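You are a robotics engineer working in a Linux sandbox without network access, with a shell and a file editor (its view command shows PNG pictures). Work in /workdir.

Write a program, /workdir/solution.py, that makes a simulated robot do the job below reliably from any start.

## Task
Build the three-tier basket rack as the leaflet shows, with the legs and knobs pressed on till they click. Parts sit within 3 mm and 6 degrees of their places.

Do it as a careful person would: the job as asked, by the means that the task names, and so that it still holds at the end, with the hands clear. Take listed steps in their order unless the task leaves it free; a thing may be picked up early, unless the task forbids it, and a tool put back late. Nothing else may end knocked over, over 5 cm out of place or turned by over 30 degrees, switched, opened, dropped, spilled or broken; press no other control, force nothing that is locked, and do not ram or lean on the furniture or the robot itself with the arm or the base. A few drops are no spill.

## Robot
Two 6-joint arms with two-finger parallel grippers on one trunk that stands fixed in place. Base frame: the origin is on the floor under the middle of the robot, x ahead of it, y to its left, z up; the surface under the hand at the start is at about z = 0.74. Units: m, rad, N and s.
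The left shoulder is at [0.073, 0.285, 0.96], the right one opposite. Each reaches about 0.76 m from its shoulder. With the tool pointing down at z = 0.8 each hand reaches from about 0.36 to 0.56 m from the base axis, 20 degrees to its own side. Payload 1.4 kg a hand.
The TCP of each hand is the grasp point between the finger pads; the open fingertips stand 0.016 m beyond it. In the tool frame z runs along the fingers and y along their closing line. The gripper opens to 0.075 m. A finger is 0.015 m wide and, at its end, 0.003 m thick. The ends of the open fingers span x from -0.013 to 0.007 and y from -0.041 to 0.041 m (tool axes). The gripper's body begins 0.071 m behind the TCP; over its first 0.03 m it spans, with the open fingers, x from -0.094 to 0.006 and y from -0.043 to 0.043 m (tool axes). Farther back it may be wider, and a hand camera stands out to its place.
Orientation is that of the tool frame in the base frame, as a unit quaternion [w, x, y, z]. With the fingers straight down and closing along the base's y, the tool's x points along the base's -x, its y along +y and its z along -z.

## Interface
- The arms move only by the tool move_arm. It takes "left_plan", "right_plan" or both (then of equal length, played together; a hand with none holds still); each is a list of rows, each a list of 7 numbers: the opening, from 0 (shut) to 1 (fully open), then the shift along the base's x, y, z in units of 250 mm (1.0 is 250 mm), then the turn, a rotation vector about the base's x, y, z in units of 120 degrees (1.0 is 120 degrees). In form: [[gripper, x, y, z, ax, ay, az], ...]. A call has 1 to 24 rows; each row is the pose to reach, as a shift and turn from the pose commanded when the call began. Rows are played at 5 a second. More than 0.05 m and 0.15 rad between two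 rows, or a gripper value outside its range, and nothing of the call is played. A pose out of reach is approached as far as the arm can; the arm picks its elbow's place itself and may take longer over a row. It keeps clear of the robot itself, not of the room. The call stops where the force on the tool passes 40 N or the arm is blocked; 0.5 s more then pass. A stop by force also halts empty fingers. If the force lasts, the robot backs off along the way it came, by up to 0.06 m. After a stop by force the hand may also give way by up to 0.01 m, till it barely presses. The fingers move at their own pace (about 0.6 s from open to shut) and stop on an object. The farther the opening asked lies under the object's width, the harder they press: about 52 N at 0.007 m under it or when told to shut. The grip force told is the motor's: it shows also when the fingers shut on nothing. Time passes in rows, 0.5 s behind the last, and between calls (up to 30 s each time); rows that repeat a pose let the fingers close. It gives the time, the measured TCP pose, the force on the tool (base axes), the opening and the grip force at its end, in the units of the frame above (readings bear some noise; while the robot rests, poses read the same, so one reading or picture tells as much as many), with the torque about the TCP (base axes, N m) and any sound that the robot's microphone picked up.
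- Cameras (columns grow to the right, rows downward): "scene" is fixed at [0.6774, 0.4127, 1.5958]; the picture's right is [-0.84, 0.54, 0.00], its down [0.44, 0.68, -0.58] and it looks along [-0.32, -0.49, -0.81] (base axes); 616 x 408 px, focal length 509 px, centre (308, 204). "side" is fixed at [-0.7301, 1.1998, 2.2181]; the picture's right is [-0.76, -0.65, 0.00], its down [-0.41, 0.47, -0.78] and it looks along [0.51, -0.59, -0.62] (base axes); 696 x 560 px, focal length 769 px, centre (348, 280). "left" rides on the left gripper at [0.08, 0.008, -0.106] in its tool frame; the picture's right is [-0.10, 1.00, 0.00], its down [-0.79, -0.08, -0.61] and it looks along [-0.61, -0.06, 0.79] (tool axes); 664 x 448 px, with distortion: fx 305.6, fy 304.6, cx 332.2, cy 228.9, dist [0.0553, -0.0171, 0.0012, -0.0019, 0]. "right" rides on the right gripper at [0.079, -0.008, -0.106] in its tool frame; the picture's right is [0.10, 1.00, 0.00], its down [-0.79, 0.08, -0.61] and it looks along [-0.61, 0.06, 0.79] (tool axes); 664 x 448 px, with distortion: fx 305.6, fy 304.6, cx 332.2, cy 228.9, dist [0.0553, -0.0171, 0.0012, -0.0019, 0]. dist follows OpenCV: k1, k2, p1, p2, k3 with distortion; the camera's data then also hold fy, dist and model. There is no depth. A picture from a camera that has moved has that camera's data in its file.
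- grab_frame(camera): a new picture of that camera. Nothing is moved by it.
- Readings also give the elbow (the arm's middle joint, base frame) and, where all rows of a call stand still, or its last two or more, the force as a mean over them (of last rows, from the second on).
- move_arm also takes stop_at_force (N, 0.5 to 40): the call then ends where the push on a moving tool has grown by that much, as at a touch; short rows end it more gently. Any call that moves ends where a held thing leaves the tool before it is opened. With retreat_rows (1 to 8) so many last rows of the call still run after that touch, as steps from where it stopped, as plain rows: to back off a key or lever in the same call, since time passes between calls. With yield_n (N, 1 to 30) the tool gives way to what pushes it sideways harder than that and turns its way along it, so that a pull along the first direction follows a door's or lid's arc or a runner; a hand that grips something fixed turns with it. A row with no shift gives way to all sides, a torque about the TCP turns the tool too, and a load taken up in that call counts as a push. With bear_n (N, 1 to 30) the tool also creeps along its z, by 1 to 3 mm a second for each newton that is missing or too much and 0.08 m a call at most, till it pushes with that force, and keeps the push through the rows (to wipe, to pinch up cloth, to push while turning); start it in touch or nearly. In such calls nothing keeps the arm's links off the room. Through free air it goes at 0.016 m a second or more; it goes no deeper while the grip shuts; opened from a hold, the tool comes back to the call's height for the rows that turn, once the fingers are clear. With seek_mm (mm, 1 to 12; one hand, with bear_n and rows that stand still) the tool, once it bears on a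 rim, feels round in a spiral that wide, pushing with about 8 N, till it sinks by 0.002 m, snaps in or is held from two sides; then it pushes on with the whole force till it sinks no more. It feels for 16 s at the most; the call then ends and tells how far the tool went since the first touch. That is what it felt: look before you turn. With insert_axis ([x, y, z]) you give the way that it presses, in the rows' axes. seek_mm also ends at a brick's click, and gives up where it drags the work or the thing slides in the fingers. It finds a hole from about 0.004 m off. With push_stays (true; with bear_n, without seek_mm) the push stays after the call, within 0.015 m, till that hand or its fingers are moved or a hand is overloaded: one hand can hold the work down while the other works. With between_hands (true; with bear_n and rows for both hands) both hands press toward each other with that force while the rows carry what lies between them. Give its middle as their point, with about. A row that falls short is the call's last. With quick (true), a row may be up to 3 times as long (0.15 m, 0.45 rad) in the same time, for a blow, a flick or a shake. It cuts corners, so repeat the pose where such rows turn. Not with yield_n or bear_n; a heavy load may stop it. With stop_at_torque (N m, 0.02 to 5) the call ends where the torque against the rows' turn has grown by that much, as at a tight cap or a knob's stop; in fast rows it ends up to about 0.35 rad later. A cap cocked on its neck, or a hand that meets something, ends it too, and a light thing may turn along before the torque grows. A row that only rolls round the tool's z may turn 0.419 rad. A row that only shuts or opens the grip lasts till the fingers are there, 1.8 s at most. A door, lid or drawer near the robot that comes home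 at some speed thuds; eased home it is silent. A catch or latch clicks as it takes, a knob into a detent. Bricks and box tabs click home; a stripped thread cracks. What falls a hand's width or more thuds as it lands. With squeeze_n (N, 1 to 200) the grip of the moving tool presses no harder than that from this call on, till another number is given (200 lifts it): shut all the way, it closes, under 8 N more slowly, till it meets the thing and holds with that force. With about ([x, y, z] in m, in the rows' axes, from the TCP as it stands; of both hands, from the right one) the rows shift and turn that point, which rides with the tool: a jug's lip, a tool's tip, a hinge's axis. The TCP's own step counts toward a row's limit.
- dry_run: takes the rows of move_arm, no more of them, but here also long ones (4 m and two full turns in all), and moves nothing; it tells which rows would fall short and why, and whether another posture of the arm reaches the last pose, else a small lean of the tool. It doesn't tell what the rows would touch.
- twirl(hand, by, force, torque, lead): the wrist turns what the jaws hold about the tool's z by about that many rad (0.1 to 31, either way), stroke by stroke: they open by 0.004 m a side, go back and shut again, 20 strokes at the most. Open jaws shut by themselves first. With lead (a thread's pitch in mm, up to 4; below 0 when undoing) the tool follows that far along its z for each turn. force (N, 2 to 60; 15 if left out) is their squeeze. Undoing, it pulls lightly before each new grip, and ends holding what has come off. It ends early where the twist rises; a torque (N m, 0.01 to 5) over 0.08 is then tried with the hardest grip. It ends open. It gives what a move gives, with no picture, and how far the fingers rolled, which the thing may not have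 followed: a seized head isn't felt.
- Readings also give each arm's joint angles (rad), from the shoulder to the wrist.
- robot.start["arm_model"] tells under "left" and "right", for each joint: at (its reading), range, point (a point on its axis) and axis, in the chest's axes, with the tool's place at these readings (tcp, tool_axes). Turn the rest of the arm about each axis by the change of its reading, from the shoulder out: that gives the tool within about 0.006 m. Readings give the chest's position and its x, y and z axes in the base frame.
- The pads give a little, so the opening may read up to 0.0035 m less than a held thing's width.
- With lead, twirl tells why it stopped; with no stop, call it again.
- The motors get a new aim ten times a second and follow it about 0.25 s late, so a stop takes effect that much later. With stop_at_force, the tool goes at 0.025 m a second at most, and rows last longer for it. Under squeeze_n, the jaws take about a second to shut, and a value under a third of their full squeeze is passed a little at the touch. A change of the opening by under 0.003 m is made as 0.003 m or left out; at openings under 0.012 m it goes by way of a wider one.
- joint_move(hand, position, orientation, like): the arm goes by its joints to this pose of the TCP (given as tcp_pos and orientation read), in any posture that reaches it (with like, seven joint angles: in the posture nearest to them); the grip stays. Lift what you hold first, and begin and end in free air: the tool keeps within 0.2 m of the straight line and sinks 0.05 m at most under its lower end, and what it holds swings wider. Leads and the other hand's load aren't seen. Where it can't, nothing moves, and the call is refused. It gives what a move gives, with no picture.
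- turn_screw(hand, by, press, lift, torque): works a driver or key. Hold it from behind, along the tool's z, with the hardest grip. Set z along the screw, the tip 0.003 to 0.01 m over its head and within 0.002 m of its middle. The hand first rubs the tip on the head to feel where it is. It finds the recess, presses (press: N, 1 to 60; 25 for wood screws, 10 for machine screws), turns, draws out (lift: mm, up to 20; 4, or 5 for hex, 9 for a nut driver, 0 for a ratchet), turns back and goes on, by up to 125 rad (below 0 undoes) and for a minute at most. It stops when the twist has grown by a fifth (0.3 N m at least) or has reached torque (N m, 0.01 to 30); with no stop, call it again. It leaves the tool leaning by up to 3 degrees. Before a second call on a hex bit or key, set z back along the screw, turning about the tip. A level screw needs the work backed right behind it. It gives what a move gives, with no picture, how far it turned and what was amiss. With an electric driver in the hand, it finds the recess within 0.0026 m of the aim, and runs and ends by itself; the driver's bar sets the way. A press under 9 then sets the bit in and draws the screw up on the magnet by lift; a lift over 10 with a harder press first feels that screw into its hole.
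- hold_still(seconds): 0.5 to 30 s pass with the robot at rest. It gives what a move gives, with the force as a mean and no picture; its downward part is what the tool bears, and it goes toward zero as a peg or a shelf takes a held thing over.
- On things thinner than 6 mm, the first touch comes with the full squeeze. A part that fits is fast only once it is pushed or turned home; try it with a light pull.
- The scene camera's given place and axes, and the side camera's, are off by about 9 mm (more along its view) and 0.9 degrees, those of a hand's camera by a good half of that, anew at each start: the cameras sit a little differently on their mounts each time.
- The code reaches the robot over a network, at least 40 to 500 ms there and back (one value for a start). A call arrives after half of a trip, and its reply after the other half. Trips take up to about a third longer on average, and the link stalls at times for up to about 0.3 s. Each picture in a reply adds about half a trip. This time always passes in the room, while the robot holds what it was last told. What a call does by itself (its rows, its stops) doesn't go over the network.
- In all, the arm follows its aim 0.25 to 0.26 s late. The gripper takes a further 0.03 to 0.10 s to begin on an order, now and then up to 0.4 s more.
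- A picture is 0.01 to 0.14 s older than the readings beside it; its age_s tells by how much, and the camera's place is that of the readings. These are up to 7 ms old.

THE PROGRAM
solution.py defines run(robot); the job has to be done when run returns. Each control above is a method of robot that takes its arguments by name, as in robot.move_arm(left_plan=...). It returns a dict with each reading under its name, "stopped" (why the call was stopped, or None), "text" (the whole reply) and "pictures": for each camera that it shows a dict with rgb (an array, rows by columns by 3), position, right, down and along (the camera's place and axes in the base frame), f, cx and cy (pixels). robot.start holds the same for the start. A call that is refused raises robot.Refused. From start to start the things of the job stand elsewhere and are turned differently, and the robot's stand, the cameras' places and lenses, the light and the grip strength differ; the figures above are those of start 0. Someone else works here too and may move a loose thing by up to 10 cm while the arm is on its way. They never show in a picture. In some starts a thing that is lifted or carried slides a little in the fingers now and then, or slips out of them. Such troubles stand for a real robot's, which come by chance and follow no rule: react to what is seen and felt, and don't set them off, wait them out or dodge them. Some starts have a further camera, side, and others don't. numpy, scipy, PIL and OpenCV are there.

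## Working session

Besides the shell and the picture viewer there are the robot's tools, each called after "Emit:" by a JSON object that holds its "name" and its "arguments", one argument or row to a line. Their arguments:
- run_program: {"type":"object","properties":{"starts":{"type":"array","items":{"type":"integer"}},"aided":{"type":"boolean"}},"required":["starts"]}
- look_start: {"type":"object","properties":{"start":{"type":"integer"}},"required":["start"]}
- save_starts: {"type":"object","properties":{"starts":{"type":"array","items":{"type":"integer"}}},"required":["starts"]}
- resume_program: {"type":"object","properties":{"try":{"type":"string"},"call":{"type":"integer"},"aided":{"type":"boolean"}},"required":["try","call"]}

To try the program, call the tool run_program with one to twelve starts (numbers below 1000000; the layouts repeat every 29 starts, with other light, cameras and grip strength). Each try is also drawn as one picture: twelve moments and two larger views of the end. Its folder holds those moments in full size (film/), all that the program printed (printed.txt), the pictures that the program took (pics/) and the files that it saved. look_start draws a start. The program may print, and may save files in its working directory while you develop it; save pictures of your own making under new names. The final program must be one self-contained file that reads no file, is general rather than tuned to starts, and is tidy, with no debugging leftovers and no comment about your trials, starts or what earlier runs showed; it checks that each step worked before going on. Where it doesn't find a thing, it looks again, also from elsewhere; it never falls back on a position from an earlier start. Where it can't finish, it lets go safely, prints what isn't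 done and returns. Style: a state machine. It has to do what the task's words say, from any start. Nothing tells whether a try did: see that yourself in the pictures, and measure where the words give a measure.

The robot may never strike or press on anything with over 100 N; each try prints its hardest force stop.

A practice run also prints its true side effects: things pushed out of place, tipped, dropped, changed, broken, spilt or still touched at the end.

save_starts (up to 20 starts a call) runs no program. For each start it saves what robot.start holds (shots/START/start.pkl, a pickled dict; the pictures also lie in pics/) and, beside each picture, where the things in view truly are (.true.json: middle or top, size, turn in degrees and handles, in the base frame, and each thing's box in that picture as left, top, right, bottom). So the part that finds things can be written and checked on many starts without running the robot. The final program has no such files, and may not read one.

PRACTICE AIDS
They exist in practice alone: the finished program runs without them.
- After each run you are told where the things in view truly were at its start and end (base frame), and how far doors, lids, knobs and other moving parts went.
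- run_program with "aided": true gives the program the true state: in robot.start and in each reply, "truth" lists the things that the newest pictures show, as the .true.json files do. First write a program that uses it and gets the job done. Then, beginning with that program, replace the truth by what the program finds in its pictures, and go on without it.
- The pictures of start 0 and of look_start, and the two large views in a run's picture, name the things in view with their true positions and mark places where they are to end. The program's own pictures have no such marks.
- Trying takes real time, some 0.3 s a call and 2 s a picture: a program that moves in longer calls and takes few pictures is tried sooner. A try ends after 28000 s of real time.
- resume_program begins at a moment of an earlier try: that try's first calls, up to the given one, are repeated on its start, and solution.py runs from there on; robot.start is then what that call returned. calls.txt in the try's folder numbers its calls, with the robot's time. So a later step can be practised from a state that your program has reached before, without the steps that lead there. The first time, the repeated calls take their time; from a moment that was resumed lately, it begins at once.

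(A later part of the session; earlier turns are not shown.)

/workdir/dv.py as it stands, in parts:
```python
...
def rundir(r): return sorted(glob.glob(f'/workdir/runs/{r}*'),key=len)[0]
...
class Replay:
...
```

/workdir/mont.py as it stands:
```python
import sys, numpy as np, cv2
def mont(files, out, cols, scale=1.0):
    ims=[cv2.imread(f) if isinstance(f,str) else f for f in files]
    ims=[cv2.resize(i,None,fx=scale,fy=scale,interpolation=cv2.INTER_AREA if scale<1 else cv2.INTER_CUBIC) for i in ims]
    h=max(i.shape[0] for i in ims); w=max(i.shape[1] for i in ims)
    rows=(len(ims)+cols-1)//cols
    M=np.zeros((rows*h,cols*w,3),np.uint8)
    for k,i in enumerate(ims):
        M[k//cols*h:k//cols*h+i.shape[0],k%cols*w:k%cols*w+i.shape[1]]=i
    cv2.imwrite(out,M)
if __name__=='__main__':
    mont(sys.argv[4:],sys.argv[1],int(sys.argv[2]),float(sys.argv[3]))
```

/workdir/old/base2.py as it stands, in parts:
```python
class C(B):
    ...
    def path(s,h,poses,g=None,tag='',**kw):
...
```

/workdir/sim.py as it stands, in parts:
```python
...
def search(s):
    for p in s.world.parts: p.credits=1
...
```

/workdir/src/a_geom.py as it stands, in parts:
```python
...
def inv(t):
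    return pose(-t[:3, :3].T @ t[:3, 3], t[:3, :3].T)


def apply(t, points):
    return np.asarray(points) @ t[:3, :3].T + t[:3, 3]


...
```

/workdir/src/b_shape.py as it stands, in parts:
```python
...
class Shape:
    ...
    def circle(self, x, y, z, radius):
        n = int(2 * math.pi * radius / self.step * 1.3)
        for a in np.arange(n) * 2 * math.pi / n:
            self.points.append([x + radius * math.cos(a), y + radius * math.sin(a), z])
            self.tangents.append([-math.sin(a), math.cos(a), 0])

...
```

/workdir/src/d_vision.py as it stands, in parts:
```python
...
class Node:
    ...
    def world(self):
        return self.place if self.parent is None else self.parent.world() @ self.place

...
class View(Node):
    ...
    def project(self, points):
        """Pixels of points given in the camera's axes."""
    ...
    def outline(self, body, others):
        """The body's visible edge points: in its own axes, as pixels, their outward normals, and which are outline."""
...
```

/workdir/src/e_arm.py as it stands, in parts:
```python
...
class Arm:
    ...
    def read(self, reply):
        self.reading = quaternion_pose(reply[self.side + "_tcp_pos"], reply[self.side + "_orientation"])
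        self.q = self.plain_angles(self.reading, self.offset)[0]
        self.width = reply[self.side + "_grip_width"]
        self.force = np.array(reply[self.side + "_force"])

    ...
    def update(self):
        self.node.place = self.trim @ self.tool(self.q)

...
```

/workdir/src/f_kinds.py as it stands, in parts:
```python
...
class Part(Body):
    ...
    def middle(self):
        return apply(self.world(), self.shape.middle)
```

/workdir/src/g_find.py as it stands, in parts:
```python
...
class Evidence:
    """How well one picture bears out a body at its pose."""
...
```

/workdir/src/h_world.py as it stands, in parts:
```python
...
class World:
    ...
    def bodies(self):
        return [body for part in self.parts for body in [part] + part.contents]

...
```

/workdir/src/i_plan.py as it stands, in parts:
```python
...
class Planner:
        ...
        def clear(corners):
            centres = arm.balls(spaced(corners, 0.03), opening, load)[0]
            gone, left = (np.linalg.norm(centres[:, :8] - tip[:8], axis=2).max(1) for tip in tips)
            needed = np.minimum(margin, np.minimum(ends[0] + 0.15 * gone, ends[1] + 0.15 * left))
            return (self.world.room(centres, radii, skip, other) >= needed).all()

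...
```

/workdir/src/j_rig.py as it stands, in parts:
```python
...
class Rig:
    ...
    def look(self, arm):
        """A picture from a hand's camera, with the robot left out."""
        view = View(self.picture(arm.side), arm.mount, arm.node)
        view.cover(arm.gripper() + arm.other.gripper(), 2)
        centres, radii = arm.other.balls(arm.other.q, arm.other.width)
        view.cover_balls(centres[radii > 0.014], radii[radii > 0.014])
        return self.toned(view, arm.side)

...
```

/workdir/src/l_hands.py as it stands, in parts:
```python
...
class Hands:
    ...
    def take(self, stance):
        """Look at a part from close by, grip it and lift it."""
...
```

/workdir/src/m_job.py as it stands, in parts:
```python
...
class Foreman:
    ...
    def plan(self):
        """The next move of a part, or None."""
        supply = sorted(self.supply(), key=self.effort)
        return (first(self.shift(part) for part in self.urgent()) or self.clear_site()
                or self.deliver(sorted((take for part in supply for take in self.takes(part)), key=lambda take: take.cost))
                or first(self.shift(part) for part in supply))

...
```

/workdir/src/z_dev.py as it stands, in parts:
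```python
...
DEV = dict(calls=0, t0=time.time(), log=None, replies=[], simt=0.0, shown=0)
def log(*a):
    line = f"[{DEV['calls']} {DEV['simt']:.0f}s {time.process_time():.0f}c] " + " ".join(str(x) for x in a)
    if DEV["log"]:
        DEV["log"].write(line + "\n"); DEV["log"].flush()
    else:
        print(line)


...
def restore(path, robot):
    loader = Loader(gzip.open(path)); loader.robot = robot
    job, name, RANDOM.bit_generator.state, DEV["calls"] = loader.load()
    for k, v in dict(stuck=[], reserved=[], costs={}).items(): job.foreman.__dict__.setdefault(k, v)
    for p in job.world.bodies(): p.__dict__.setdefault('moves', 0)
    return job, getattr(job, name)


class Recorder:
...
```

Emit:
{"name": "run_program", "arguments": {
  "starts": [23,20,8,18,17,24,3,5]
}}

```text
start 23: the program ran to its end; ended at 2568 s after 1131 calls; force stops 0; side effects: none; picture: runs/023_start23/film.png
truly, at the start (base frame, m): rack basket middle [0.559, -0.059, 0.767], turned 178.0 degrees; basket divider middle [0.414, -0.41, 0.771], turned -90.0 degrees; rack basket middle [0.576, 0.244, 0.767], turned 174.0 degrees; basket divider middle [0.45, -0.41, 0.771], turned -90.0 degrees; rack basket middle [0.617, -0.369, 0.767], turned 107.0 degrees; basket divider middle [0.486, -0.41, 0.771], turned -90.0 degrees; cutlery cup middle [0.413, 0.167, 0.762], turned 150.0 degrees; cutlery cup middle [0.392, -0.015, 0.762], turned 106.0 degrees; rack leg middle [0.348, 0.109, 0.75], turned 91.0 degrees; rack leg middle [0.719, 0.084, 0.75], turned 165.0 degrees; rack leg middle [0.624, 0.073, 0.75], turned -127.0 degrees; rack leg middle [0.42, 0.334, 0.75], turned 56.0 degrees; rack leg middle [0.539, 0.071, 0.75], turned 2.0 degrees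; rack leg middle [0.742, -0.064, 0.75], turned -101.0 degrees; rack leg middle [0.562, -0.164, 0.75], turned -79.0 degrees; rack leg middle [0.438, 0.071, 0.75], turned -20.0 degrees
truly, at the end (base frame, m): rack basket middle [0.462, -0.059, 0.767], turned 93.0 degrees; basket divider middle [0.462, -0.059, 0.769], turned 3.0 degrees; rack basket middle [0.462, -0.059, 0.869], turned 92.0 degrees; basket divider middle [0.462, -0.059, 0.871], turned 2.0 degrees; rack basket middle [0.668, -0.401, 0.767], turned 109.0 degrees; basket divider middle [0.486, -0.41, 0.771], turned -90.0 degrees; cutlery cup middle [0.413, 0.167, 0.762], turned 150.0 degrees; cutlery cup middle [0.407, -0.264, 0.762], turned 56.0 degrees; rack leg middle [0.525, -0.147, 0.92], turned 123.0 degrees; rack leg middle [0.517, 0.034, 0.818], turned 161.0 degrees; rack leg middle [0.397, 0.028, 0.818], turned 120.0 degrees; rack leg middle [0.526, -0.146, 0.818], turned 133.0 degrees; rack leg middle [0.406, -0.152, 0.818], turned 57.0 degrees; rack leg middle [0.742, -0.064, 0.75], turned -101.0 degrees; rack leg middle [0.518, 0.033, 0.92], turned 85.0 degrees; rack leg middle [0.398, 0.028, 0.92], turned -134.0 degrees
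the leg can't be made out
the leg can't be made out
the leg can't be made out
the leg can't be made out
the leg can't be made out
the leg won't go on
the leg has slid in the fingers
the right hand can't make out the leg
the leg can't be made out
the right hand can't make out the leg
no white leg can be found
no white leg can be found
no white leg can be found
no white leg can be found
no white leg can be found
no white leg can be found
no white leg can be found
no white leg can be found
no white leg can be found
no white leg can be found
no white leg can be found
no white leg can be found
Not done: white leg, red basket, white divider, black knob, black knob, black knob, black knob, blue cup, blue cup
calls 1131 sim 2567.7 cpu 237 real 3100

start 20: the program ran to its end; ended at 1647 s after 781 calls; force stops 0; side effects: none; picture: runs/023_start20/film.png
truly, at the start (base frame, m): rack basket middle [0.51, 0.0, 0.767], turned -90.0 degrees; basket divider middle [0.391, -0.25, 0.771], turned -113.0 degrees; rack basket middle [0.601, 0.239, 0.767], turned -74.0 degrees; basket divider middle [0.424, -0.264, 0.771], turned -113.0 degrees; rack basket middle [0.634, -0.287, 0.767], turned 92.0 degrees; basket divider middle [0.457, -0.278, 0.771], turned -113.0 degrees; cutlery cup middle [0.367, -0.001, 0.762], turned 15.0 degrees; cutlery cup middle [0.393, 0.153, 0.762], turned 32.0 degrees; rack leg middle [0.328, 0.304, 0.75], turned 164.0 degrees; rack leg middle [0.382, 0.495, 0.75], turned -125.0 degrees; rack leg middle [0.477, 0.437, 0.75], turned -61.0 degrees; rack leg middle [0.354, 0.241, 0.75], turned -19.0 degrees; rack leg middle [0.462, 0.175, 0.75], turned 82.0 degrees; rack leg middle [0.683, 0.06, 0.75], turned 57.0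 degrees; rack leg middle [0.652, -0.022, 0.75], turned -130.0 degrees; rack leg middle [0.373, 0.379, 0.75], turned -47.0 degrees
truly, at the end (base frame, m): rack basket middle [0.431, 0.002, 0.767], turned -88.0 degrees; basket divider middle [0.431, 0.002, 0.769], turned -178.0 degrees; rack basket middle [0.431, 0.002, 0.869], turned -88.0 degrees; basket divider middle [0.431, 0.001, 0.871], turned -178.0 degrees; rack basket middle [0.43, 0.001, 0.971], turned 92.0 degrees; basket divider middle [0.43, 0.001, 0.973], turned -178.0 degrees; cutlery cup middle [0.427, 0.11, 0.966], turned -178.0 degrees; cutlery cup middle [0.434, -0.108, 0.966], turned 2.0 degrees; rack leg middle [0.368, 0.091, 0.818], turned 141.0 degrees; rack leg middle [0.373, -0.089, 0.818], turned 124.0 degrees; rack leg middle [0.488, 0.094, 0.818], turned 121.0 degrees; rack leg middle [0.488, 0.093, 0.92], turned -48.0 degrees; rack leg middle [0.373, -0.09, 0.92], turned 118.0 degrees; rack leg middle [0.368, 0.09, 0.92], turned 140.0 degrees; rack leg middle [0.493, -0.086, 0.818], turned 32.0 degrees; rack leg middle [0.493, -0.087, 0.92], turned 2.0 degrees
there is no room to grip the knob that way
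the leg can't be made out
the leg can't be made out
the leg can't be made out
the leg can't be made out
the leg can't be made out
the leg can't be made out
the leg can't be made out
the leg can't be made out
the leg can't be made out
the leg can't be made out
the leg won't go on
The rack is built.
calls 781 sim 1647.4 cpu 92 real 2288

start 8: the program ran to its end; ended at 583 s after 248 calls; force stops 0; side effects: none; picture: runs/023_start8/film.png
truly, at the start (base frame, m): rack basket middle [0.519, -0.078, 0.767], turned 89.0 degrees; basket divider middle [0.391, -0.469, 0.771], turned -100.0 degrees; rack basket middle [0.636, 0.155, 0.767], turned -85.0 degrees; basket divider middle [0.426, -0.475, 0.771], turned -100.0 degrees; rack basket middle [0.731, -0.453, 0.767], turned 88.0 degrees; basket divider middle [0.462, -0.482, 0.771], turned -100.0 degrees; cutlery cup middle [0.679, -0.125, 0.762], turned -6.0 degrees; cutlery cup middle [0.389, -0.156, 0.762], turned -90.0 degrees; rack leg middle [0.435, 0.294, 0.75], turned -137.0 degrees; rack leg middle [0.473, 0.15, 0.75], turned 77.0 degrees; rack leg middle [0.366, -0.004, 0.75], turned -170.0 degrees; rack leg middle [0.467, -0.316, 0.75], turned -74.0 degrees; rack leg middle [0.695, 0.014, 0.75], turned -143.0 degrees; rack leg middle [0.367, 0.108, 0.75], turned 52.0 degrees; rack leg middle [0.408, -0.083, 0.75], turned -103.0 degrees; rack leg middle [0.495, 0.226, 0.75], turned 179.0 degrees
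truly, at the end (base frame, m): rack basket middle [0.459, -0.007, 0.767], turned 91.0 degrees; basket divider middle [0.391, -0.469, 0.771], turned -100.0 degrees; rack basket middle [0.636, 0.155, 0.767], turned -85.0 degrees; basket divider middle [0.426, -0.475, 0.771], turned -100.0 degrees; rack basket middle [0.684, -0.439, 0.767], turned 87.0 degrees; basket divider middle [0.462, -0.482, 0.771], turned -100.0 degrees; cutlery cup middle [0.399, -0.349, 0.762], turned -3.0 degrees; cutlery cup middle [0.389, -0.156, 0.762], turned -90.0 degrees; rack leg middle [0.435, 0.294, 0.75], turned -137.0 degrees; rack leg middle [0.473, 0.15, 0.75], turned 77.0 degrees; rack leg middle [0.383, -0.266, 0.75], turned 20.0 degrees; rack leg middle [0.467, -0.316, 0.75], turned -74.0 degrees; rack leg middle [0.648, 0.019, 0.75], turned -6.0 degrees; rack leg middle [0.367, 0.108, 0.75], turned 52.0 degrees; rack leg middle [0.509, -0.24, 0.75], turned -165.0 degrees; rack leg middle [0.495, 0.226, 0.75], turned 179.0 degrees
the cup can't be made out
the leg can't be made out
the leg can't be made out
the leg can't be made out
the leg can't be made out
the leg can't be made out
the leg can't be made out
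the leg can't be made out
the leg can't be made out
the leg can't be made out
the leg can't be made out
the leg can't be made out
Not done: white divider, white leg, white leg, white leg, white leg, yellow basket, white divider, white leg, white leg, white leg, white leg, red basket, white divider, black knob, black knob, black knob, black knob, blue cup, blue cup
calls 248 sim 583.3 cpu 49 real 678

start 18: the program ran to its end; ended at 1419 s after 597 calls; force stops 0; side effects: none; picture: runs/023_start18/film.png
truly, at the start (base frame, m): rack basket middle [0.51, -0.1, 0.767], turned -90.0 degrees; basket divider middle [0.35, -0.392, 0.771], turned -104.0 degrees; rack basket middle [0.627, 0.252, 0.767], turned -64.0 degrees; basket divider middle [0.385, -0.401, 0.771], turned -104.0 degrees; rack basket middle [0.596, -0.426, 0.767], turned -103.0 degrees; basket divider middle [0.42, -0.409, 0.771], turned -104.0 degrees; cutlery cup middle [0.398, -0.008, 0.762], turned 81.0 degrees; cutlery cup middle [0.393, -0.205, 0.762], turned -88.0 degrees; rack leg middle [0.337, -0.033, 0.75], turned -97.0 degrees; rack leg middle [0.368, 0.266, 0.75], turned -30.0 degrees; rack leg middle [0.451, 0.096, 0.75], turned 175.0 degrees; rack leg middle [0.554, 0.04, 0.75], turned 7.0 degrees; rack leg middle [0.373, 0.17, 0.75], turned -138.0 degrees; rack leg middle [0.677, 0.043, 0.75], turned 173.0 degrees; rack leg middle [0.657, -0.101, 0.75], turned -17.0 degrees; rack leg middle [0.677, -0.029, 0.75], turned -23.0 degrees
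truly, at the end (base frame, m): rack basket middle [0.485, -0.04, 0.767], turned -88.0 degrees; basket divider middle [0.486, -0.04, 0.769], turned 2.0 degrees; rack basket middle [0.485, -0.041, 0.869], turned -87.0 degrees; basket divider middle [0.485, -0.04, 0.871], turned 3.0 degrees; rack basket middle [0.484, -0.04, 0.971], turned -87.0 degrees; basket divider middle [0.484, -0.041, 0.973], turned 3.0 degrees; cutlery cup middle [0.49, -0.149, 0.966], turned 3.0 degrees; cutlery cup middle [0.478, 0.069, 0.966], turned -177.0 degrees; rack leg middle [0.421, 0.047, 0.92], turned 132.0 degrees; rack leg middle [0.421, 0.047, 0.818], turned 129.0 degrees; rack leg middle [0.541, 0.052, 0.818], turned 82.0 degrees; rack leg middle [0.549, -0.128, 0.92], turned -139.0 degrees; rack leg middle [0.429, -0.133, 0.818], turned 133.0 degrees; rack leg middle [0.541, 0.052, 0.92], turned 50.0 degrees; rack leg middle [0.429, -0.133, 0.92], turned 124.0 degrees; rack leg middle [0.549, -0.128, 0.818], turned 11.0 degrees
the leg has slid in the fingers
the leg can't be made out
there is no room to grip the leg that way
there is no room to grip the leg that way
the cup can't be made out
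The rack is built.
calls 597 sim 1419.0 cpu 79 real 2058

start 17: the program ran to its end; ended at 868 s after 367 calls; force stops 0; side effects: none; picture: runs/023_start17/film.png
truly, at the start (base frame, m): rack basket middle [0.661, -0.063, 0.767], turned 92.0 degrees; basket divider middle [0.44, -0.342, 0.771], turned -103.0 degrees; rack basket middle [0.685, 0.174, 0.767], turned -178.0 degrees; basket divider middle [0.475, -0.35, 0.771], turned -103.0 degrees; rack basket middle [0.752, -0.393, 0.767], turned -129.0 degrees; basket divider middle [0.51, -0.359, 0.771], turned -103.0 degrees; cutlery cup middle [0.53, 0.155, 0.762], turned -58.0 degrees; cutlery cup middle [0.512, -0.217, 0.762], turned 173.0 degrees; rack leg middle [0.464, 0.421, 0.75], turned 114.0 degrees; rack leg middle [0.577, 0.308, 0.75], turned 27.0 degrees; rack leg middle [0.4, 0.177, 0.75], turned 75.0 degrees; rack leg middle [0.482, 0.28, 0.75], turned 135.0 degrees; rack leg middle [0.46, -0.035, 0.75], turned 159.0 degrees; rack leg middle [0.441, 0.353, 0.75], turned -178.0 degrees; rack leg middle [0.656, 0.357, 0.75], turned -91.0 degrees; rack leg middle [0.482, -0.127, 0.75], turned -52.0 degrees
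truly, at the end (base frame, m): rack basket middle [0.47, -0.03, 0.767], turned 90.0 degrees; basket divider middle [0.47, -0.03, 0.769], turned 180.0 degrees; rack basket middle [0.562, 0.498, 0.773], turned 170.0 degrees; basket divider middle [0.475, -0.35, 0.771], turned -104.0 degrees; rack basket middle [0.738, -0.396, 0.767], turned -136.0 degrees; basket divider middle [0.51, -0.359, 0.771], turned -104.0 degrees; cutlery cup middle [0.53, 0.155, 0.762], turned -58.0 degrees; cutlery cup middle [0.512, -0.217, 0.762], turned 173.0 degrees; rack leg middle [0.53, 0.06, 0.818], turned 151.0 degrees; rack leg middle [0.529, -0.12, 0.818], turned 147.0 degrees; rack leg middle [0.4, 0.177, 0.75], turned 75.0 degrees; rack leg middle [0.482, 0.28, 0.75], turned 135.0 degrees; rack leg middle [0.409, -0.119, 0.818], turned 98.0 degrees; rack leg middle [0.441, 0.353, 0.75], turned -178.0 degrees; rack leg middle [0.601, 0.358, 0.75], turned -6.0 degrees; rack leg middle [0.41, 0.061, 0.818], turned -102.0 degrees
the leg can't be made out
the green basket isn't where it was
the green basket isn't where it was
the green basket isn't where it was
something lies under the basket
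the green basket isn't where it was
the green basket isn't where it was
something lies under the basket
the green basket isn't where it was
the green basket isn't where it was
something lies under the basket
the green basket isn't where it was
the green basket isn't where it was
something lies under the basket
Not done: yellow basket, white divider, white leg, white leg, white leg, white leg, red basket, white divider, black knob, black knob, black knob, black knob, blue cup, blue cup
calls 367 sim 868.2 cpu 47 real 1161

start 24: the program ran to its end; ended at 1668 s after 793 calls; force stops 0; side effects: none; picture: runs/023_start24/film.png
truly, at the start (base frame, m): rack basket middle [0.607, -0.115, 0.767], turned 162.0 degrees; basket divider middle [0.452, -0.298, 0.771], turned -91.0 degrees; rack basket middle [0.635, 0.23, 0.767], turned 79.0 degrees; basket divider middle [0.488, -0.299, 0.771], turned -91.0 degrees; rack basket middle [0.751, -0.337, 0.767], turned -14.0 degrees; basket divider middle [0.524, -0.3, 0.771], turned -91.0 degrees; cutlery cup middle [0.432, 0.264, 0.762], turned 65.0 degrees; cutlery cup middle [0.405, -0.155, 0.762], turned -170.0 degrees; rack leg middle [0.373, 0.16, 0.75], turned -46.0 degrees; rack leg middle [0.44, 0.106, 0.75], turned 176.0 degrees; rack leg middle [0.518, 0.05, 0.75], turned 1.0 degrees; rack leg middle [0.72, 0.425, 0.75], turned 128.0 degrees; rack leg middle [0.348, 0.286, 0.75], turned 144.0 degrees; rack leg middle [0.35, 0.076, 0.75], turned -120.0 degrees; rack leg middle [0.533, 0.413, 0.75], turned -120.0 degrees; rack leg middle [0.706, 0.074, 0.75], turned 149.0 degrees
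truly, at the end (base frame, m): rack basket middle [0.451, -0.046, 0.767], turned 87.0 degrees; basket divider middle [0.451, -0.047, 0.769], turned 178.0 degrees; rack basket middle [0.45, -0.046, 0.869], turned 87.0 degrees; basket divider middle [0.45, -0.046, 0.871], turned 177.0 degrees; rack basket middle [0.45, -0.047, 0.971], turned 87.0 degrees; basket divider middle [0.449, -0.046, 0.973], turned 177.0 degrees; cutlery cup middle [0.445, -0.156, 0.966], turned -3.0 degrees; cutlery cup middle [0.456, 0.063, 0.966], turned 177.0 degrees; rack leg middle [0.395, 0.046, 0.818], turned -167.0 degrees; rack leg middle [0.386, -0.134, 0.92], turned 138.0 degrees; rack leg middle [0.514, 0.041, 0.92], turned 116.0 degrees; rack leg middle [0.387, -0.134, 0.818], turned -152.0 degrees; rack leg middle [0.507, -0.139, 0.818], turned 108.0 degrees; rack leg middle [0.515, 0.041, 0.818], turned 142.0 degrees; rack leg middle [0.506, -0.139, 0.92], turned -72.0 degrees; rack leg middle [0.394, 0.046, 0.92], turned -167.0 degrees
the leg can't be made out
the leg can't be made out
the leg can't be made out
the leg can't be made out
the fingers didn't get the leg
the leg can't be made out
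the leg can't be made out
the leg can't be made out
the fingers didn't get the leg
the knob can't be made out
The rack is built.
calls 793 sim 1667.8 cpu 122 real 2324

start 3: the program ran to its end; ended at 1274 s after 610 calls; force stops 0; side effects: none; picture: runs/023_start3/film.png
truly, at the start (base frame, m): rack basket middle [0.439, -0.182, 0.767], turned 77.0 degrees; basket divider middle [0.342, -0.5, 0.771], turned -88.0 degrees; rack basket middle [0.546, 0.152, 0.767], turned -136.0 degrees; basket divider middle [0.378, -0.499, 0.771], turned -88.0 degrees; rack basket middle [0.557, -0.438, 0.767], turned -71.0 degrees; basket divider middle [0.414, -0.497, 0.771], turned -88.0 degrees; cutlery cup middle [0.302, 0.206, 0.762], turned 22.0 degrees; cutlery cup middle [0.295, -0.302, 0.762], turned 146.0 degrees; rack leg middle [0.25, -0.085, 0.75], turned -91.0 degrees; rack leg middle [0.642, -0.139, 0.75], turned -128.0 degrees; rack leg middle [0.238, -0.165, 0.75], turned -167.0 degrees; rack leg middle [0.311, -0.166, 0.75], turned 73.0 degrees; rack leg middle [0.345, 0.072, 0.75], turned 12.0 degrees; rack leg middle [0.353, -0.002, 0.75], turned 159.0 degrees; rack leg middle [0.376, 0.153, 0.75], turned -104.0 degrees; rack leg middle [0.312, -0.091, 0.75], turned 7.0 degrees
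truly, at the end (base frame, m): rack basket middle [0.429, -0.074, 0.767], turned 90.0 degrees; basket divider middle [0.429, -0.074, 0.769], turned 0.0 degrees; rack basket middle [0.429, -0.074, 0.869], turned 90.0 degrees; basket divider middle [0.429, -0.074, 0.871], turned 0.0 degrees; rack basket middle [0.429, -0.075, 0.971], turned -90.0 degrees; basket divider middle [0.429, -0.075, 0.973], turned 0.0 degrees; cutlery cup middle [0.429, 0.035, 0.966], turned -180.0 degrees; cutlery cup middle [0.428, -0.184, 0.966], turned 0.0 degrees; rack leg middle [0.369, -0.164, 0.818], turned 113.0 degrees; rack leg middle [0.369, -0.164, 0.92], turned 34.0 degrees; rack leg middle [0.489, -0.165, 0.92], turned 112.0 degrees; rack leg middle [0.369, 0.016, 0.92], turned -119.0 degrees; rack leg middle [0.489, 0.015, 0.92], turned 152.0 degrees; rack leg middle [0.37, 0.016, 0.818], turned -171.0 degrees; rack leg middle [0.49, 0.016, 0.818], turned 139.0 degrees; rack leg middle [0.489, -0.164, 0.818], turned 100.0 degrees
there is no room to grip the leg that way
the basket isn't where it was
the fingers didn't get the basket
there is no room to grip the leg that way
the leg in the fingers can't be made out
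the leg has slid in the fingers
the leg isn't where it was
the cup can't be made out
the cup can't be made out
The rack is built.
calls 610 sim 1274.3 cpu 80 real 1918

start 5: the program ran to its end; ended at 1218 s after 559 calls; force stops 0; side effects: none; picture: runs/023_start5/film.png
truly, at the start (base frame, m): rack basket middle [0.518, -0.16, 0.767], turned -87.0 degrees; basket divider middle [0.361, -0.437, 0.771], turned -82.0 degrees; rack basket middle [0.611, 0.179, 0.767], turned -92.0 degrees; basket divider middle [0.397, -0.432, 0.771], turned -82.0 degrees; rack basket middle [0.612, -0.483, 0.767], turned 175.0 degrees; basket divider middle [0.432, -0.427, 0.771], turned -82.0 degrees; cutlery cup middle [0.385, -0.251, 0.762], turned -43.0 degrees; cutlery cup middle [0.669, -0.212, 0.762], turned -135.0 degrees; rack leg middle [0.43, 0.146, 0.75], turned 172.0 degrees; rack leg middle [0.41, -0.005, 0.75], turned -160.0 degrees; rack leg middle [0.346, -0.159, 0.75], turned 44.0 degrees; rack leg middle [0.459, 0.253, 0.75], turned 128.0 degrees; rack leg middle [0.353, 0.203, 0.75], turned -6.0 degrees; rack leg middle [0.657, -0.061, 0.75], turned 10.0 degrees; rack leg middle [0.365, 0.309, 0.75], turned -16.0 degrees; rack leg middle [0.465, 0.072, 0.75], turned -17.0 degrees
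truly, at the end (base frame, m): rack basket middle [0.46, -0.069, 0.767], turned -90.0 degrees; basket divider middle [0.461, -0.069, 0.769], turned 0.0 degrees; rack basket middle [0.459, -0.069, 0.869], turned -90.0 degrees; basket divider middle [0.46, -0.069, 0.871], turned 0.0 degrees; rack basket middle [0.459, -0.07, 0.971], turned -90.0 degrees; basket divider middle [0.46, -0.069, 0.973], turned 0.0 degrees; cutlery cup middle [0.459, -0.179, 0.966], turned 0.0 degrees; cutlery cup middle [0.461, 0.04, 0.966], turned 180.0 degrees; rack leg middle [0.4, 0.022, 0.818], turned -139.0 degrees; rack leg middle [0.519, -0.159, 0.818], turned 136.0 degrees; rack leg middle [0.4, 0.021, 0.92], turned -130.0 degrees; rack leg middle [0.519, -0.159, 0.92], turned -71.0 degrees; rack leg middle [0.399, -0.158, 0.818], turned 133.0 degrees; rack leg middle [0.52, 0.021, 0.92], turned -107.0 degrees; rack leg middle [0.52, 0.021, 0.818], turned 150.0 degrees; rack leg middle [0.399, -0.159, 0.92], turned -170.0 degrees
there is no room to grip the leg that way
the leg can't be made out
there is no room to grip the leg that way
the leg has slid in the fingers
the cup can't be made out
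The rack is built.
calls 559 sim 1217.8 cpu 78 real 1766
```

```bash
cd /workdir; cat lg.sh; grep -h "focus leg\|PRINT\|PLAN" runs/023_start8/log.txt | cut -c1-170 | head -40
```

```text
#!/bin/bash
# lg.sh RUN [from-call] [to-call]
awk -v a=${2:-0} -v b=${3:-99999} '{n=substr($1,2)+0} n>=a && n<=b' runs/$1*/log.txt | grep -v "  sag \|STATE \|blocking \[\]" | sed 's/array//g; s/  */ /g; s/\[ /[/g; s/ [0-9]*c\]/]/' | cut -c1-${W:-190}
[40 99s 17c] PLAN white leg r c0.6 at[380.  -4. 760.] tilt0 ->  spot r c0.7 at[ 374. -260.  760.] tilt0 grasp [10.  0. 21.] [-1.  0. -0.]
[42 106s 18c] focus leg shown 1.00 score 0.89
[53 125s 19c] focus leg shown 1.00 score 0.84
[70 166s 24c] PLAN white leg r c0.6 at[409. -86. 760.] tilt0 ->  spot r c0.7 at[ 507. -244.  760.] tilt0 grasp [10.  0. 32.] [-1.  0. -0.]
[72 173s 25c] focus leg shown 1.00 score 0.74
[82 190s 27c] focus leg shown 1.00 score 0.82
[82 190s 27c] PLAN green basket r c0.4 at[ 513. -179.  772.] tilt9 ->  spot r c0.4 at[ 457. -109.  772.] tilt9 grasp [93. -3. 32.] [ 0.    0.16 -0.99]
[96 216s 29c] PLAN RAKE cup [ 681. -133.] r c3.7 at[ 720. -123.  773.] tilt41 roll95 pull60 beyond50
[100 224s 30c] PRINT the cup can't be made out
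[102 230s 30c] PLAN RAKE basket [ 731. -462.] r c3.9 at[ 670. -447.  783.] tilt26 roll94 pull60 beyond57
[116 262s 32c] PLAN RAKE leg [704.  11.] r c4.5 at[683.   1. 756.] tilt50 roll66 pull60 beyond13
[120 270s 32c] focus leg shown 1.00 score 0.54
[120 270s 32c] PRINT the leg can't be made out
[130 293s 35c] PLAN RAKE leg [705.   5.] r c5.5 at[684.  -5. 757.] tilt47 roll66 pull60 beyond13
[133 299s 35c] focus leg shown 1.00 score 0.59
[133 299s 35c] PRINT the leg can't be made out
[139 316s 36c] PLAN blue cup r c0.7 at[ 658. -159.  767.] tilt36 ->  spot r c0.6 at[ 391. -375.  767.] tilt36 grasp [ -4. -17.  27.] [ 0.59  0.   -0.81]
[153 345s 38c] PLAN RAKE leg [706.   8.] r c5.2 at[709.  10. 755.] tilt53 roll96 pull60 beyond14
[157 354s 38c] focus leg shown 0.99 score 0.50
[157 354s 38c] PRINT the leg can't be made out
[160 363s 39c] PLAN RAKE leg [697.   1.] r c5.3 at[677.  -8. 757.] tilt41 roll95 pull60 beyond13
[165 375s 39c] focus leg shown 1.00 score 0.69
[173 396s 40c] PLAN RAKE leg [694.   6.] r c5.2 at[673.  -4. 757.] tilt41 roll95 pull60 beyond14
[179 409s 40c] focus leg shown 0.97 score 0.38
[179 409s 40c] PRINT the leg can't be made out
[185 424s 41c] PLAN RAKE leg [692.   8.] r c6.2 at[671.  -2. 757.] tilt41 roll95 pull60 beyond14
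[188 430s 41c] focus leg shown 0.96 score 0.64
[195 449s 43c] PLAN RAKE leg [671.   9.] r c5.5 at[687.  16. 756.] tilt47 roll95 pull60 beyond27
[200 460s 43c] focus leg shown 1.00 score 0.59
[200 460s 43c] PRINT the leg can't be made out
[203 469s 43c] PLAN RAKE leg [671.   9.] r c6.5 at[686.  16. 756.] tilt47 roll95 pull60 beyond27
[208 481s 44c] focus leg shown 1.00 score 0.48
[208 481s 44c] PRINT the leg can't be made out
[211 490s 44c] PLAN RAKE leg [670.   8.] r c6.6 at[665.   6. 757.] tilt38 roll95 pull60 beyond2
[216 502s 44c] focus leg shown 1.00 score 0.58
[216 502s 44c] PRINT the leg can't be made out
[219 511s 45c] PLAN RAKE leg [672.  10.] r c7.9 at[687.  17. 755.] tilt53 roll96 pull60 beyond27
[224 522s 45c] focus leg shown 1.00 score 0.25
[224 522s 45c] PRINT the leg can't be made out
[230 536s 46c] PLAN RAKE leg [652.  11.] r c6.2 at[654.  12. 757.] tilt44 roll65 pull35 beyond12
```

```bash
cd /workdir && cat src/d_vision.py
```

```text
# ---------------------------------------------------------------- vision

class Node:
    """A pose, given in its parent's axes or, without a parent, in the base frame."""

    def __init__(self, place, parent=None):
        self.place, self.parent = place, parent

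    def world(self):
        return self.place if self.parent is None else self.parent.world() @ self.place

    def chain(self):
        return [self] + (self.parent.chain() if self.parent else [])

    def attach(self, parent):
        world = self.world()
        self.place, self.parent = world if parent is None else inv(parent.world()) @ world, parent


class Body(Node):
    """A shape of one colour at a pose."""

    def __init__(self, shape, colour, place, parent=None):
        super().__init__(place, parent)
        self.shape, self.colour = shape, colour


def sample(image, pixels):
    pixels = pixels.astype(np.float32)
    return cv2.remap(image, pixels[..., 0], pixels[..., 1], cv2.INTER_LINEAR, borderMode=cv2.BORDER_REPLICATE)


def disc(radius):
    return cv2.getStructuringElement(cv2.MORPH_ELLIPSE, (2 * radius + 1, 2 * radius + 1))


def camera_pose(picture):
    axes = np.array([picture["right"], picture["down"], picture["along"]]).T
    return pose(picture["position"], Rotation.from_matrix(axes).as_matrix())


class View(Node):
    """One picture with its camera's pose and lens."""

    def __init__(self, picture, place, parent=None):
        super().__init__(place, parent)
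        self.rgb = np.asarray(picture["rgb"], np.float32)
        self.height, self.width = self.rgb.shape[:2]
        self.focus = np.array([picture["f"], picture.get("fy", picture["f"])])
        self.centre = np.array([picture["cx"], picture["cy"]]) - 0.5
        self.lens = np.array(picture.get("dist", np.zeros(5)))
        self.open = np.ones((self.height, self.width), np.float32)
        self.table = np.array([150.0, 147.0, 128.0], np.float32)
        self.maps = {}

    def project(self, points):
        """Pixels of points given in the camera's axes."""
        z = np.maximum(points[..., 2], 1e-3)
        x, y = np.clip(points[..., 0] / z, -1.6, 1.6), np.clip(points[..., 1] / z, -1.6, 1.6)
        k1, k2, p1, p2, _ = self.lens
        r2 = x * x + y * y
        k = 1 + k1 * r2 + k2 * r2 * r2
        return np.stack([x * k + 2 * p1 * x * y + p2 * (r2 + 2 * x * x),
                         y * k + p1 * (r2 + 2 * y * y) + 2 * p2 * x * y], -1) * self.focus + self.centre

    def ray(self, pixel):
        """The direction, in the base frame, in which a pixel looks."""
        d = np.append((pixel - self.centre) / self.focus, 1.0)
        for _ in range(4):
            d[:2] += (pixel - self.project(d)) / self.focus
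        return self.world()[:3, :3] @ d

    def shown(self, points):
        """Pixels of points given in the camera's axes, and which of them lie in the free part of the picture."""
        pixels = self.project(points)
        ok = (points[..., 2] > 0.015) & (pixels > 3).all(-1) & (pixels < [self.width - 4, self.height - 4]).all(-1)
        at = pixels[ok].round().astype(int)
        ok[ok] = self.open[at[:, 1], at[:, 0]] > 0
        return pixels, ok

    def silhouette(self, shape, place, scale=1.0, origin=(0, 0), size=None):
        """The mask that a shape at a pose in the base frame covers, in a scaled window of the picture."""
        mask = np.zeros(size or (self.height, self.width), np.uint8)
        points = apply(inv(self.world()) @ place, shape.corners)
        pixels = ((self.project(points) - origin + 0.5) * scale - 0.5) * 16
        start = 0
        for piece in shape.pieces:
            part = slice(start, start + len(piece))
            start += len(piece)
            if points[part, 2].max() > 0.015:
                cv2.fillConvexPoly(mask, cv2.convexHull(pixels[part].astype(np.int32)), 1, cv2.LINE_8, 4)
        return mask

    def cover(self, bodies, margin):
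        """Leave out what these bodies hide."""
        for body in bodies:
            self.open[cv2.dilate(self.silhouette(body.shape, body.world()), disc(margin)) > 0] = 0

    def cover_balls(self, centres, radii):
        for centre, radius in zip(apply(inv(self.world()), centres), radii):
            sin = min(radius / np.linalg.norm(centre), 0.99)
            rim = ring(0, 0, math.sqrt(1 - sin * sin), sin) @ turn_onto(EZ, centre).T
            if rim[:, 2].max() > 0.5:
                cv2.fillConvexPoly(self.open, cv2.convexHull(self.project(rim).astype(np.int32)), 0)

    def point_at(self, pixel, z):
        """Where a pixel's ray meets the level z, or None."""
        eye, ray = self.world()[:3, 3], self.ray(np.asarray(pixel, float))
        return eye + ray * (z - eye[2]) / ray[2] if ray[2] * (z - eye[2]) > 1e-3 else None

    def table_colour(self):
        """The most common colour where the bench should be, or None if too little of it shows."""
        x, y = np.meshgrid(np.arange(0.26, 0.62, 0.005), np.arange(-0.5, 0.4, 0.005))
        grid = np.stack([x.ravel(), y.ravel(), np.full(x.size, TABLE)], 1)
        pixels, ok = self.shown(apply(inv(self.world()), grid))
        if ok.sum() < 800:
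            return None
        colours = np.log(sample(cv2.GaussianBlur(self.rgb, (0, 0), 1), pixels[ok][None])[0] + 3)
        hues = colours - colours.mean(1, keepdims=True)
        hue = np.array([0.05, 0.04, -0.09])
        for limit in (0.15, 0.08, 0.04, 0.03):
            near = np.linalg.norm(hues - hue, axis=1) < limit
            if near.sum() < 300:
                return None
            hue = np.median(hues[near], 0)
        return np.exp(np.median(colours[near], 0)) - 3

    def channels(self):
        """Light, blueness and redness, all 0 for the bench's colour, and the first two for the bench nearby."""
        if "channels" not in self.maps:
            r, g, b = cv2.split(np.log(cv2.GaussianBlur(self.rgb, (0, 0), 0.8) / self.table + 0.06) - 0.058)
            light, blue, red = (r + g + b) / 3, b - (r + g) / 2, r - g
            small = [cv2.resize(c, None, fx=0.25, fy=0.25, interpolation=cv2.INTER_AREA)
                     for c in (light, blue, red, self.open)]
            local = [np.zeros_like(small[0])] * 2
            for limit in (0.045, 0.03, 0.022):
                bench = ((np.abs(small[1] - local[1]) < limit) & (np.abs(small[2]) < 0.04) & (small[3] > 0.9)
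                         & (np.abs(small[0] - local[0]) < 8 * limit)).astype(np.float32)
                weight = cv2.GaussianBlur(bench, (0, 0), 6) + 0.02
                local = [cv2.GaussianBlur(c * bench, (0, 0), 6) / weight for c in small[:2]]
            self.maps["channels"] = [light, blue, red] + [cv2.resize(c, (self.width, self.height)) for c in local]
        return self.maps["channels"]

    def likeness(self, colour):
        """For each pixel, from -1 to 1, how much it looks like that colour; 0 where it is covered."""
        if colour not in self.maps:
            light, blue, red, local_light, local_blue = self.channels()
            tests = COLOURS[colour](light, blue, red, light - local_light, blue - local_blue)
            like = np.clip(np.minimum.reduce(tests), -1, 1)
            if colour in HOLED:
                _, labels, stats, _ = cv2.connectedComponentsWithStats((like < 0.3).astype(np.uint8), connectivity=4)
                like[(stats[:, 4] < 150)[labels]] = 1
            self.maps[colour] = like
        return self.maps[colour] * self.open

    def edge_field(self):
        """For each pixel, the way that an edge nearby runs: its strength times cosine and sine of twice its angle."""
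        gx, gy = (cv2.Sobel(cv2.GaussianBlur(self.rgb, (0, 0), 0.7), cv2.CV_32F, *order) / 8 for order in ((1, 0), (0, 1)))
        field = np.dstack([(gx * gx - gy * gy).sum(2), 2 * (gx * gy).sum(2)])
        return cv2.GaussianBlur(field * (self.open / (np.linalg.norm(field, axis=2) + 50))[..., None], (0, 0), 1.2)

    def scan(self, bodies, others, node, nudges, spread):
        """Move the node that the bodies ride on by the likely nudge that lays most of their edges on the picture's."""
        outlines = [self.outline(body, others) for body in bodies]
        points = np.vstack([apply(inv(node.world()) @ body.world(), o[0]) for body, o in zip(bodies, outlines)])
        every = len(points) // 400 + 1
        points, (nx, ny) = points[::every], np.vstack([o[2] for o in outlines])[::every].T
        if len(points):
            places = poses(node.place[:3, 3] + nudges[:, :3], Rotation.from_rotvec(nudges[:, 3:]).as_matrix() @ node.place[:3, :3])
            cameras = inv(self.world()) @ node.world() @ inv(node.place) @ places
            field, ways, scores = self.edge_field(), np.stack([nx * nx - ny * ny, 2 * nx * ny], 1), []
            for chunk in np.array_split(cameras, len(cameras) // 1000 + 1):
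                pixels = self.project(points @ np.swapaxes(chunk[:, :3, :3], 1, 2) + chunk[:, None, :3, 3])
                scores.append((sample(field, pixels) * ways).sum(2).mean(1))
            node.place = places[(np.concatenate(scores) - 0.02 * np.log1p(((nudges / spread) ** 2).sum(1))).argmax()]

    def may_hide(self, body, behind):
        a, b = (apply(x.world(), x.shape.middle) - self.world()[:3, 3] for x in (body, behind))
        halves = [math.asin(min(x.shape.radius / math.sqrt(v @ v), 1)) for x, v in ((body, a), (behind, b))]
        return a @ b > math.cos(sum(halves)) * math.sqrt((a @ a) * (b @ b))

    def unhidden(self, body, points, others):
        """Which points, given in a body's axes, none of the others hides."""
        eye, ok = apply(inv(body.world()), self.world()[:3, 3]), np.ones(len(points), bool)
        for other in others:
            if other is not body and self.may_hide(other, body):
                into = inv(other.world()) @ body.world()
                ok &= other.shape.hit(apply(into, eye), (points - eye) @ into[:3, :3].T) > 1
        return ok

    def outline(self, body, others):
        """The body's visible edge points: in its own axes, as pixels, their outward normals, and which are outline."""
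        relative = inv(self.world()) @ body.world()
        eye = inv(relative)[:3, 3]
        points, tangents = body.shape.in_sight(eye)
        ok = self.shown(apply(relative, points))[1]
        points, tangents = points[ok], tangents[ok]
        rays = points - eye
        aside = unit(cross(rays, tangents)) * (1.5 / self.focus[0] * np.linalg.norm(rays, axis=1))[:, None]
        free, free_back = np.isinf(body.shape.hit(eye, rays + aside)), np.isinf(body.shape.hit(eye, rays - aside))
        aside[free_back] *= -1
        ok = self.unhidden(body, np.vstack([points - 1.5 * aside, points + 1.5 * aside]), others).reshape(2, -1).all(0)
        points, tangents, aside = points[ok], tangents[ok], aside[ok]
        pixels = self.project(apply(relative, points))
        normals = unit(self.project(apply(relative, points + 1e-4 * tangents)) - pixels)[:, ::-1] * [-1, 1]
        normals *= np.sign((normals * (self.project(apply(relative, points + aside)) - pixels)).sum(1))[:, None]
        return points, pixels, normals, (free ^ free_back)[ok]

    def colour_edges(self, colour, pixels, normals, reach):
        """Along each normal: how far out the colour ends, and a weight."""
        steps = np.arange(-reach - 4.0, reach + 4.1)
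        line = pixels[:, None] + normals[:, None] * steps[:, None]
        inside = (line > 0).all(-1) & (line < [self.width - 1, self.height - 1]).all(-1)
        total = np.cumsum(sample(self.likeness(colour), line) * inside, 1)
        score = np.minimum(total[:, 4:-4] - total[:, :-8], total[:, 4:-4] - total[:, 8:]) / 4
        steps = steps[4:-4] + 0.5
        best = (score - 0.3 * np.abs(steps) / reach).argmax(1)
        return steps[best], 1.0 * (score[np.arange(len(best)), best] > 0.3)

    def sharp_edges(self, pixels, normals, reach):
        """Along each normal: how far out the strongest nearby edge lies, and a weight."""
        steps = np.arange(-reach - 1, reach + 1.1, 0.5)
        line = pixels[:, None] + normals[:, None] * steps[:, None]
        along = (normals[:, ::-1] * [-1, 1])[:, None]
        colours = sum(sample(self.rgb, line + k * along) for k in (-1, 0, 1)) / 3
        slope, steps = np.linalg.norm(colours[:, 2:] - colours[:, :-2], axis=2), steps[1:-1]
        peak = (slope[:, 1:-1] >= slope[:, 2:]) & (slope[:, 1:-1] > slope[:, :-2])
        best = (slope[:, 1:-1] * peak * np.exp(-0.5 * (steps[1:-1] / reach) ** 2)).argmax(1)
        rows = np.arange(len(best))
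        before, top, after = (slope[rows, best + k] for k in range(3))
        shift = np.clip(0.25 * (before - after) / np.minimum(before - 2 * top + after, -1e-6), -0.5, 0.5)
        return steps[best + 1] + shift, np.clip(top / 30, 0, 1) * (peak[rows, best] & (top > 8))


class Match:
    """A body's edges in one view, and where the picture has them."""

    def __init__(self, view, body, others, coarse):
        self.view, self.body, self.coarse = view, body, coarse
        self.points, _, self.normals, self.outer = view.outline(body, others)
        if coarse:
            self.points, self.normals, self.outer = (a[self.outer] for a in (self.points, self.normals, self.outer))
        self.found = self.weights = None

    def in_camera(self):
        return apply(inv(self.view.world()) @ self.body.world(), self.points)

    def search(self, reach):
        pixels = self.view.project(self.in_camera())
        if self.coarse:
            offsets, weights = self.view.colour_edges(self.body.colour, pixels, self.normals, reach)
        else:
            offsets, weights = self.view.sharp_edges(pixels, self.normals, reach)
        self.found, self.weights = pixels + self.normals * offsets[:, None], weights * np.where(self.outer, 1, 0.5)

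    def errors(self):
        return ((self.found - self.view.project(self.in_camera())) * self.normals).sum(1)

    def slopes(self, free):
        """How each edge point moves along its normal with a nudge of each free node."""
        seen, world = self.in_camera(), apply(self.body.world(), self.points)
        pull = np.c_[self.normals, -(self.normals * seen[:, :2]).sum(1) / seen[:, 2]]
        pull = (pull * (self.view.focus[0] / seen[:, 2:])) @ self.view.world()[:3, :3].T
        slopes = np.zeros((len(seen), len(free), 6))
        for k, node in enumerate(free):
            sign = (node in self.body.chain()) - (node in self.view.chain())
            if sign:
                axes = node.parent.world()[:3, :3] if node.parent else np.eye(3)
                slopes[:, k] = sign * np.c_[pull @ axes, cross(world - node.world()[:3, 3], pull) @ axes]
        return slopes.reshape(len(seen), -1)


class Fit:
    """Moves the free nodes ({node: six standard deviations}) till the bodies' edges lie on the pictures' edges."""

    def __init__(self, views, free, bodies, others=(), reach=8):
        self.free, self.priors = list(free), [node.place for node in free]
        self.stiffness = 1 / np.concatenate([np.asarray(free[node], float) for node in free]) ** 2
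        self.information = np.diag(self.stiffness)
        stages = [(r, r) for r in (30, 20, 12, 7, 4) if r <= reach] + [(2.5, 2), (1.5, 1.5)]
        for stage in stages:
            self.matches = [Match(view, body, list(bodies) + list(others), stage[0] > 3)
                            for view in views for body in bodies]
            self.matches = [m for m in self.matches if len(m.points)]
            for r in stage:
                for match in self.matches:
                    match.search(r)
                for share in (0.8, 0.6, 0.5) if r > 3 else (0.5, 0.4, 0.3):
                    self.step(r * share, 1 / max(r / 2, 1) ** 2)

    def step(self, scale, trust):
        self.information = np.diag(self.stiffness)
        push = -self.stiffness * np.concatenate([gap(n.place, p) for n, p in zip(self.free, self.priors)])
        for match in self.matches:
            errors, slopes = match.errors(), match.slopes(self.free)
            weights = trust * match.weights / (1 + (errors / scale) ** 2) ** 2
            self.information += slopes.T @ (slopes * weights[:, None])
            push += slopes.T @ (weights * errors)
        for node, d in zip(self.free, np.linalg.solve(self.information, push).reshape(-1, 6)):
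            node.place = nudge(node.place, d)

    def spread(self, node):
        """The covariance of a free node's pose."""
        k = 6 * self.free.index(node)
        return np.linalg.inv(self.information)[k:k + 6, k:k + 6]
```

```bash
cd /workdir && cat >> dv.py <<'E'
import re
def events(pat,runs):
    out=[]
    for d in sorted(glob.glob(f'/workdir/runs/{runs}')):
        for l in open(d+'/log.txt'):
            if re.search(pat,l): out.append((os.path.basename(d),int(l[1:].split()[0]),l.strip()))
    return out
_RC={}
class CachedReplay(Replay):
    def __init__(s,r):
        if r not in _RC: _RC.clear(); _RC[r]=Replay(r)
        s.__dict__.update(_RC[r].__dict__)
def rerun(r,call,quiet=True):
    """run again the state that was active at this call; returns job, last view, exception"""
    fs=[f for f in sorted(glob.glob(rundir(r)+'/dev/s[0-9]*.pk'),key=lambda f:(os.path.basename(f)[:5],os.path.getmtime(f))) if int(os.path.basename(f)[1:5])<call]
    job,state=restore(fs[-1],Recorder(CachedReplay(r))); views=[]; look=job.rig.look
    def spy(arm):
        v=look(arm); v.fixed=v.world(); views.append(v); return v
    job.rig.look=spy; import io; DEV['log']=io.StringIO() if quiet else None; err=None
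    try: state()
    except (Trouble,SystemExit) as e: err=e
    job.text=DEV['log'].getvalue() if quiet else ''; DEV['log']=None
    return job,views,err
def crop(v,bodies,centre,others=(),half=60,size=200,text=''):
    u=v.project(apply(inv(v.world()),centre)); s=size/2/half
    M=np.array([[s,0,size/2-s*u[0]],[0,s,size/2-s*u[1]]]); im=cv2.warpAffine(v.rgb[...,::-1].astype(np.uint8),M,(size,size),flags=cv2.INTER_CUBIC)
    for b in bodies:
        for p in v.outline(b,list(others))[1][::2]: cv2.circle(im,tuple(int(x*16) for x in M@[*p,1]),9,(255,0,255),-1,cv2.LINE_AA,4)
    cv2.putText(im,text,(2,11),0,.38,(0,0,255),1,cv2.LINE_AA); return im
def sheet(ims,cols=6,path='/workdir/tmp/a.png'):
    ims=list(ims)+[np.zeros_like(ims[0])]*(-len(ims)%cols)
    cv2.imwrite(path,np.vstack([np.hstack(ims[k:k+cols]) for k in range(0,len(ims),cols)]))
E
cat > t10.py <<'E'
exec(open('dv.py').read())
ims=[]
for r,call,l in events(r"PRINT the (leg|cup|knob) can't be made out",'023*'):
    job,views,err=rerun(r,call); v=views[-1]; part=job.stance.at
    s=Evidence(v,part,job.world.bodies())
    ims.append(crop(v,[part],part.middle(),job.world.bodies(),75,170,f"{r[9:]} {call} {'R' if isinstance(job.stance,Stroke) else job.text.split('STATE')[0][:0]+('P' if job.stance is job.plan.put else 'T')} {s.score:.2f} e{s.edges:.2f}"))
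sheet(ims,8); print(len(ims))
E
python3 t10.py
```

```text
Traceback (most recent call last):
  File "/workdir/t10.py", line 5, in <module>
    s=Evidence(v,part,job.world.bodies())
  File "/workdir/src/g_find.py", line 18, in __init__
    match = Match(view, body, others, False)
  File "/workdir/src/d_vision.py", line 242, in __init__
    self.points, _, self.normals, self.outer = view.outline(body, others)
                                               ~~~~~~~~~~~~^^^^^^^^^^^^^^
  File "/workdir/src/d_vision.py", line 197, in outline
    points, tangents = body.shape.in_sight(eye)
                       ^^^^^^^^^^
AttributeError: 'Seat' object has no attribute 'shape'
```

View /workdir/tmp/a.png

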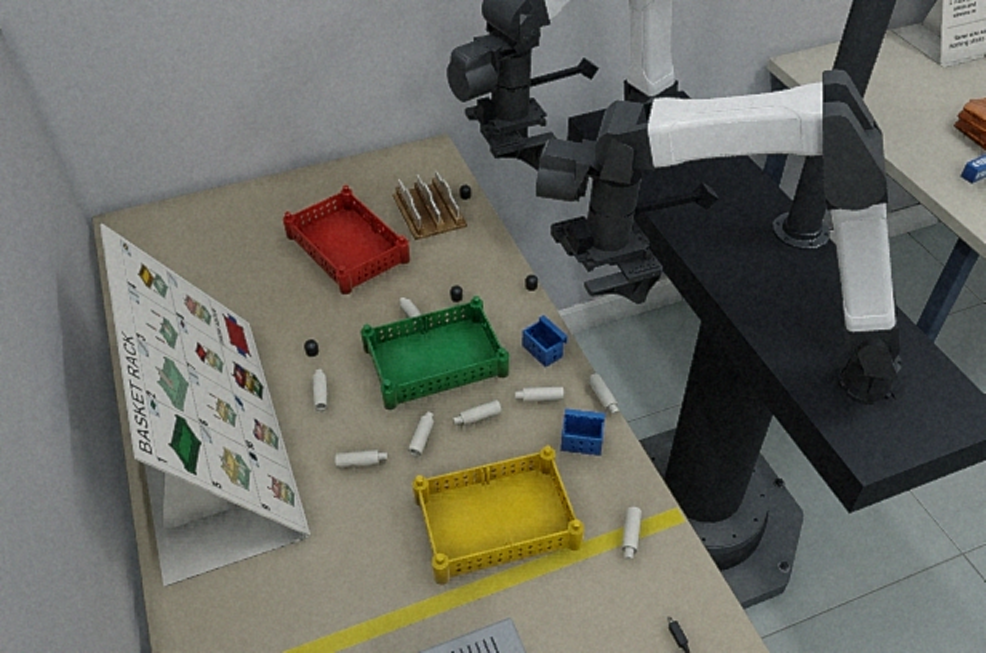

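```bash
cd /workdir && cat > t10.py <<'E'
exec(open('dv.py').read())
ims=[]
for r,call,l in events(r"PRINT the (leg|cup|knob) can't be made out",'023*'):
    job,views,err=rerun(r,call); v=views[-1]; part=job.plan.take.at
    s=Evidence(v,part,job.world.bodies())
    ims.append(crop(v,[part],part.middle(),job.world.bodies(),85,170,f"{r[9:]} {call} {'R' if isinstance(job.stance,Stroke) else ('P' if job.stance is job.plan.put else 'T')} {s.score:.2f} e{s.edges:.2f}"))
sheet(ims,8); print(len(ims))
E
python3 t10.py
```

```text
43
```

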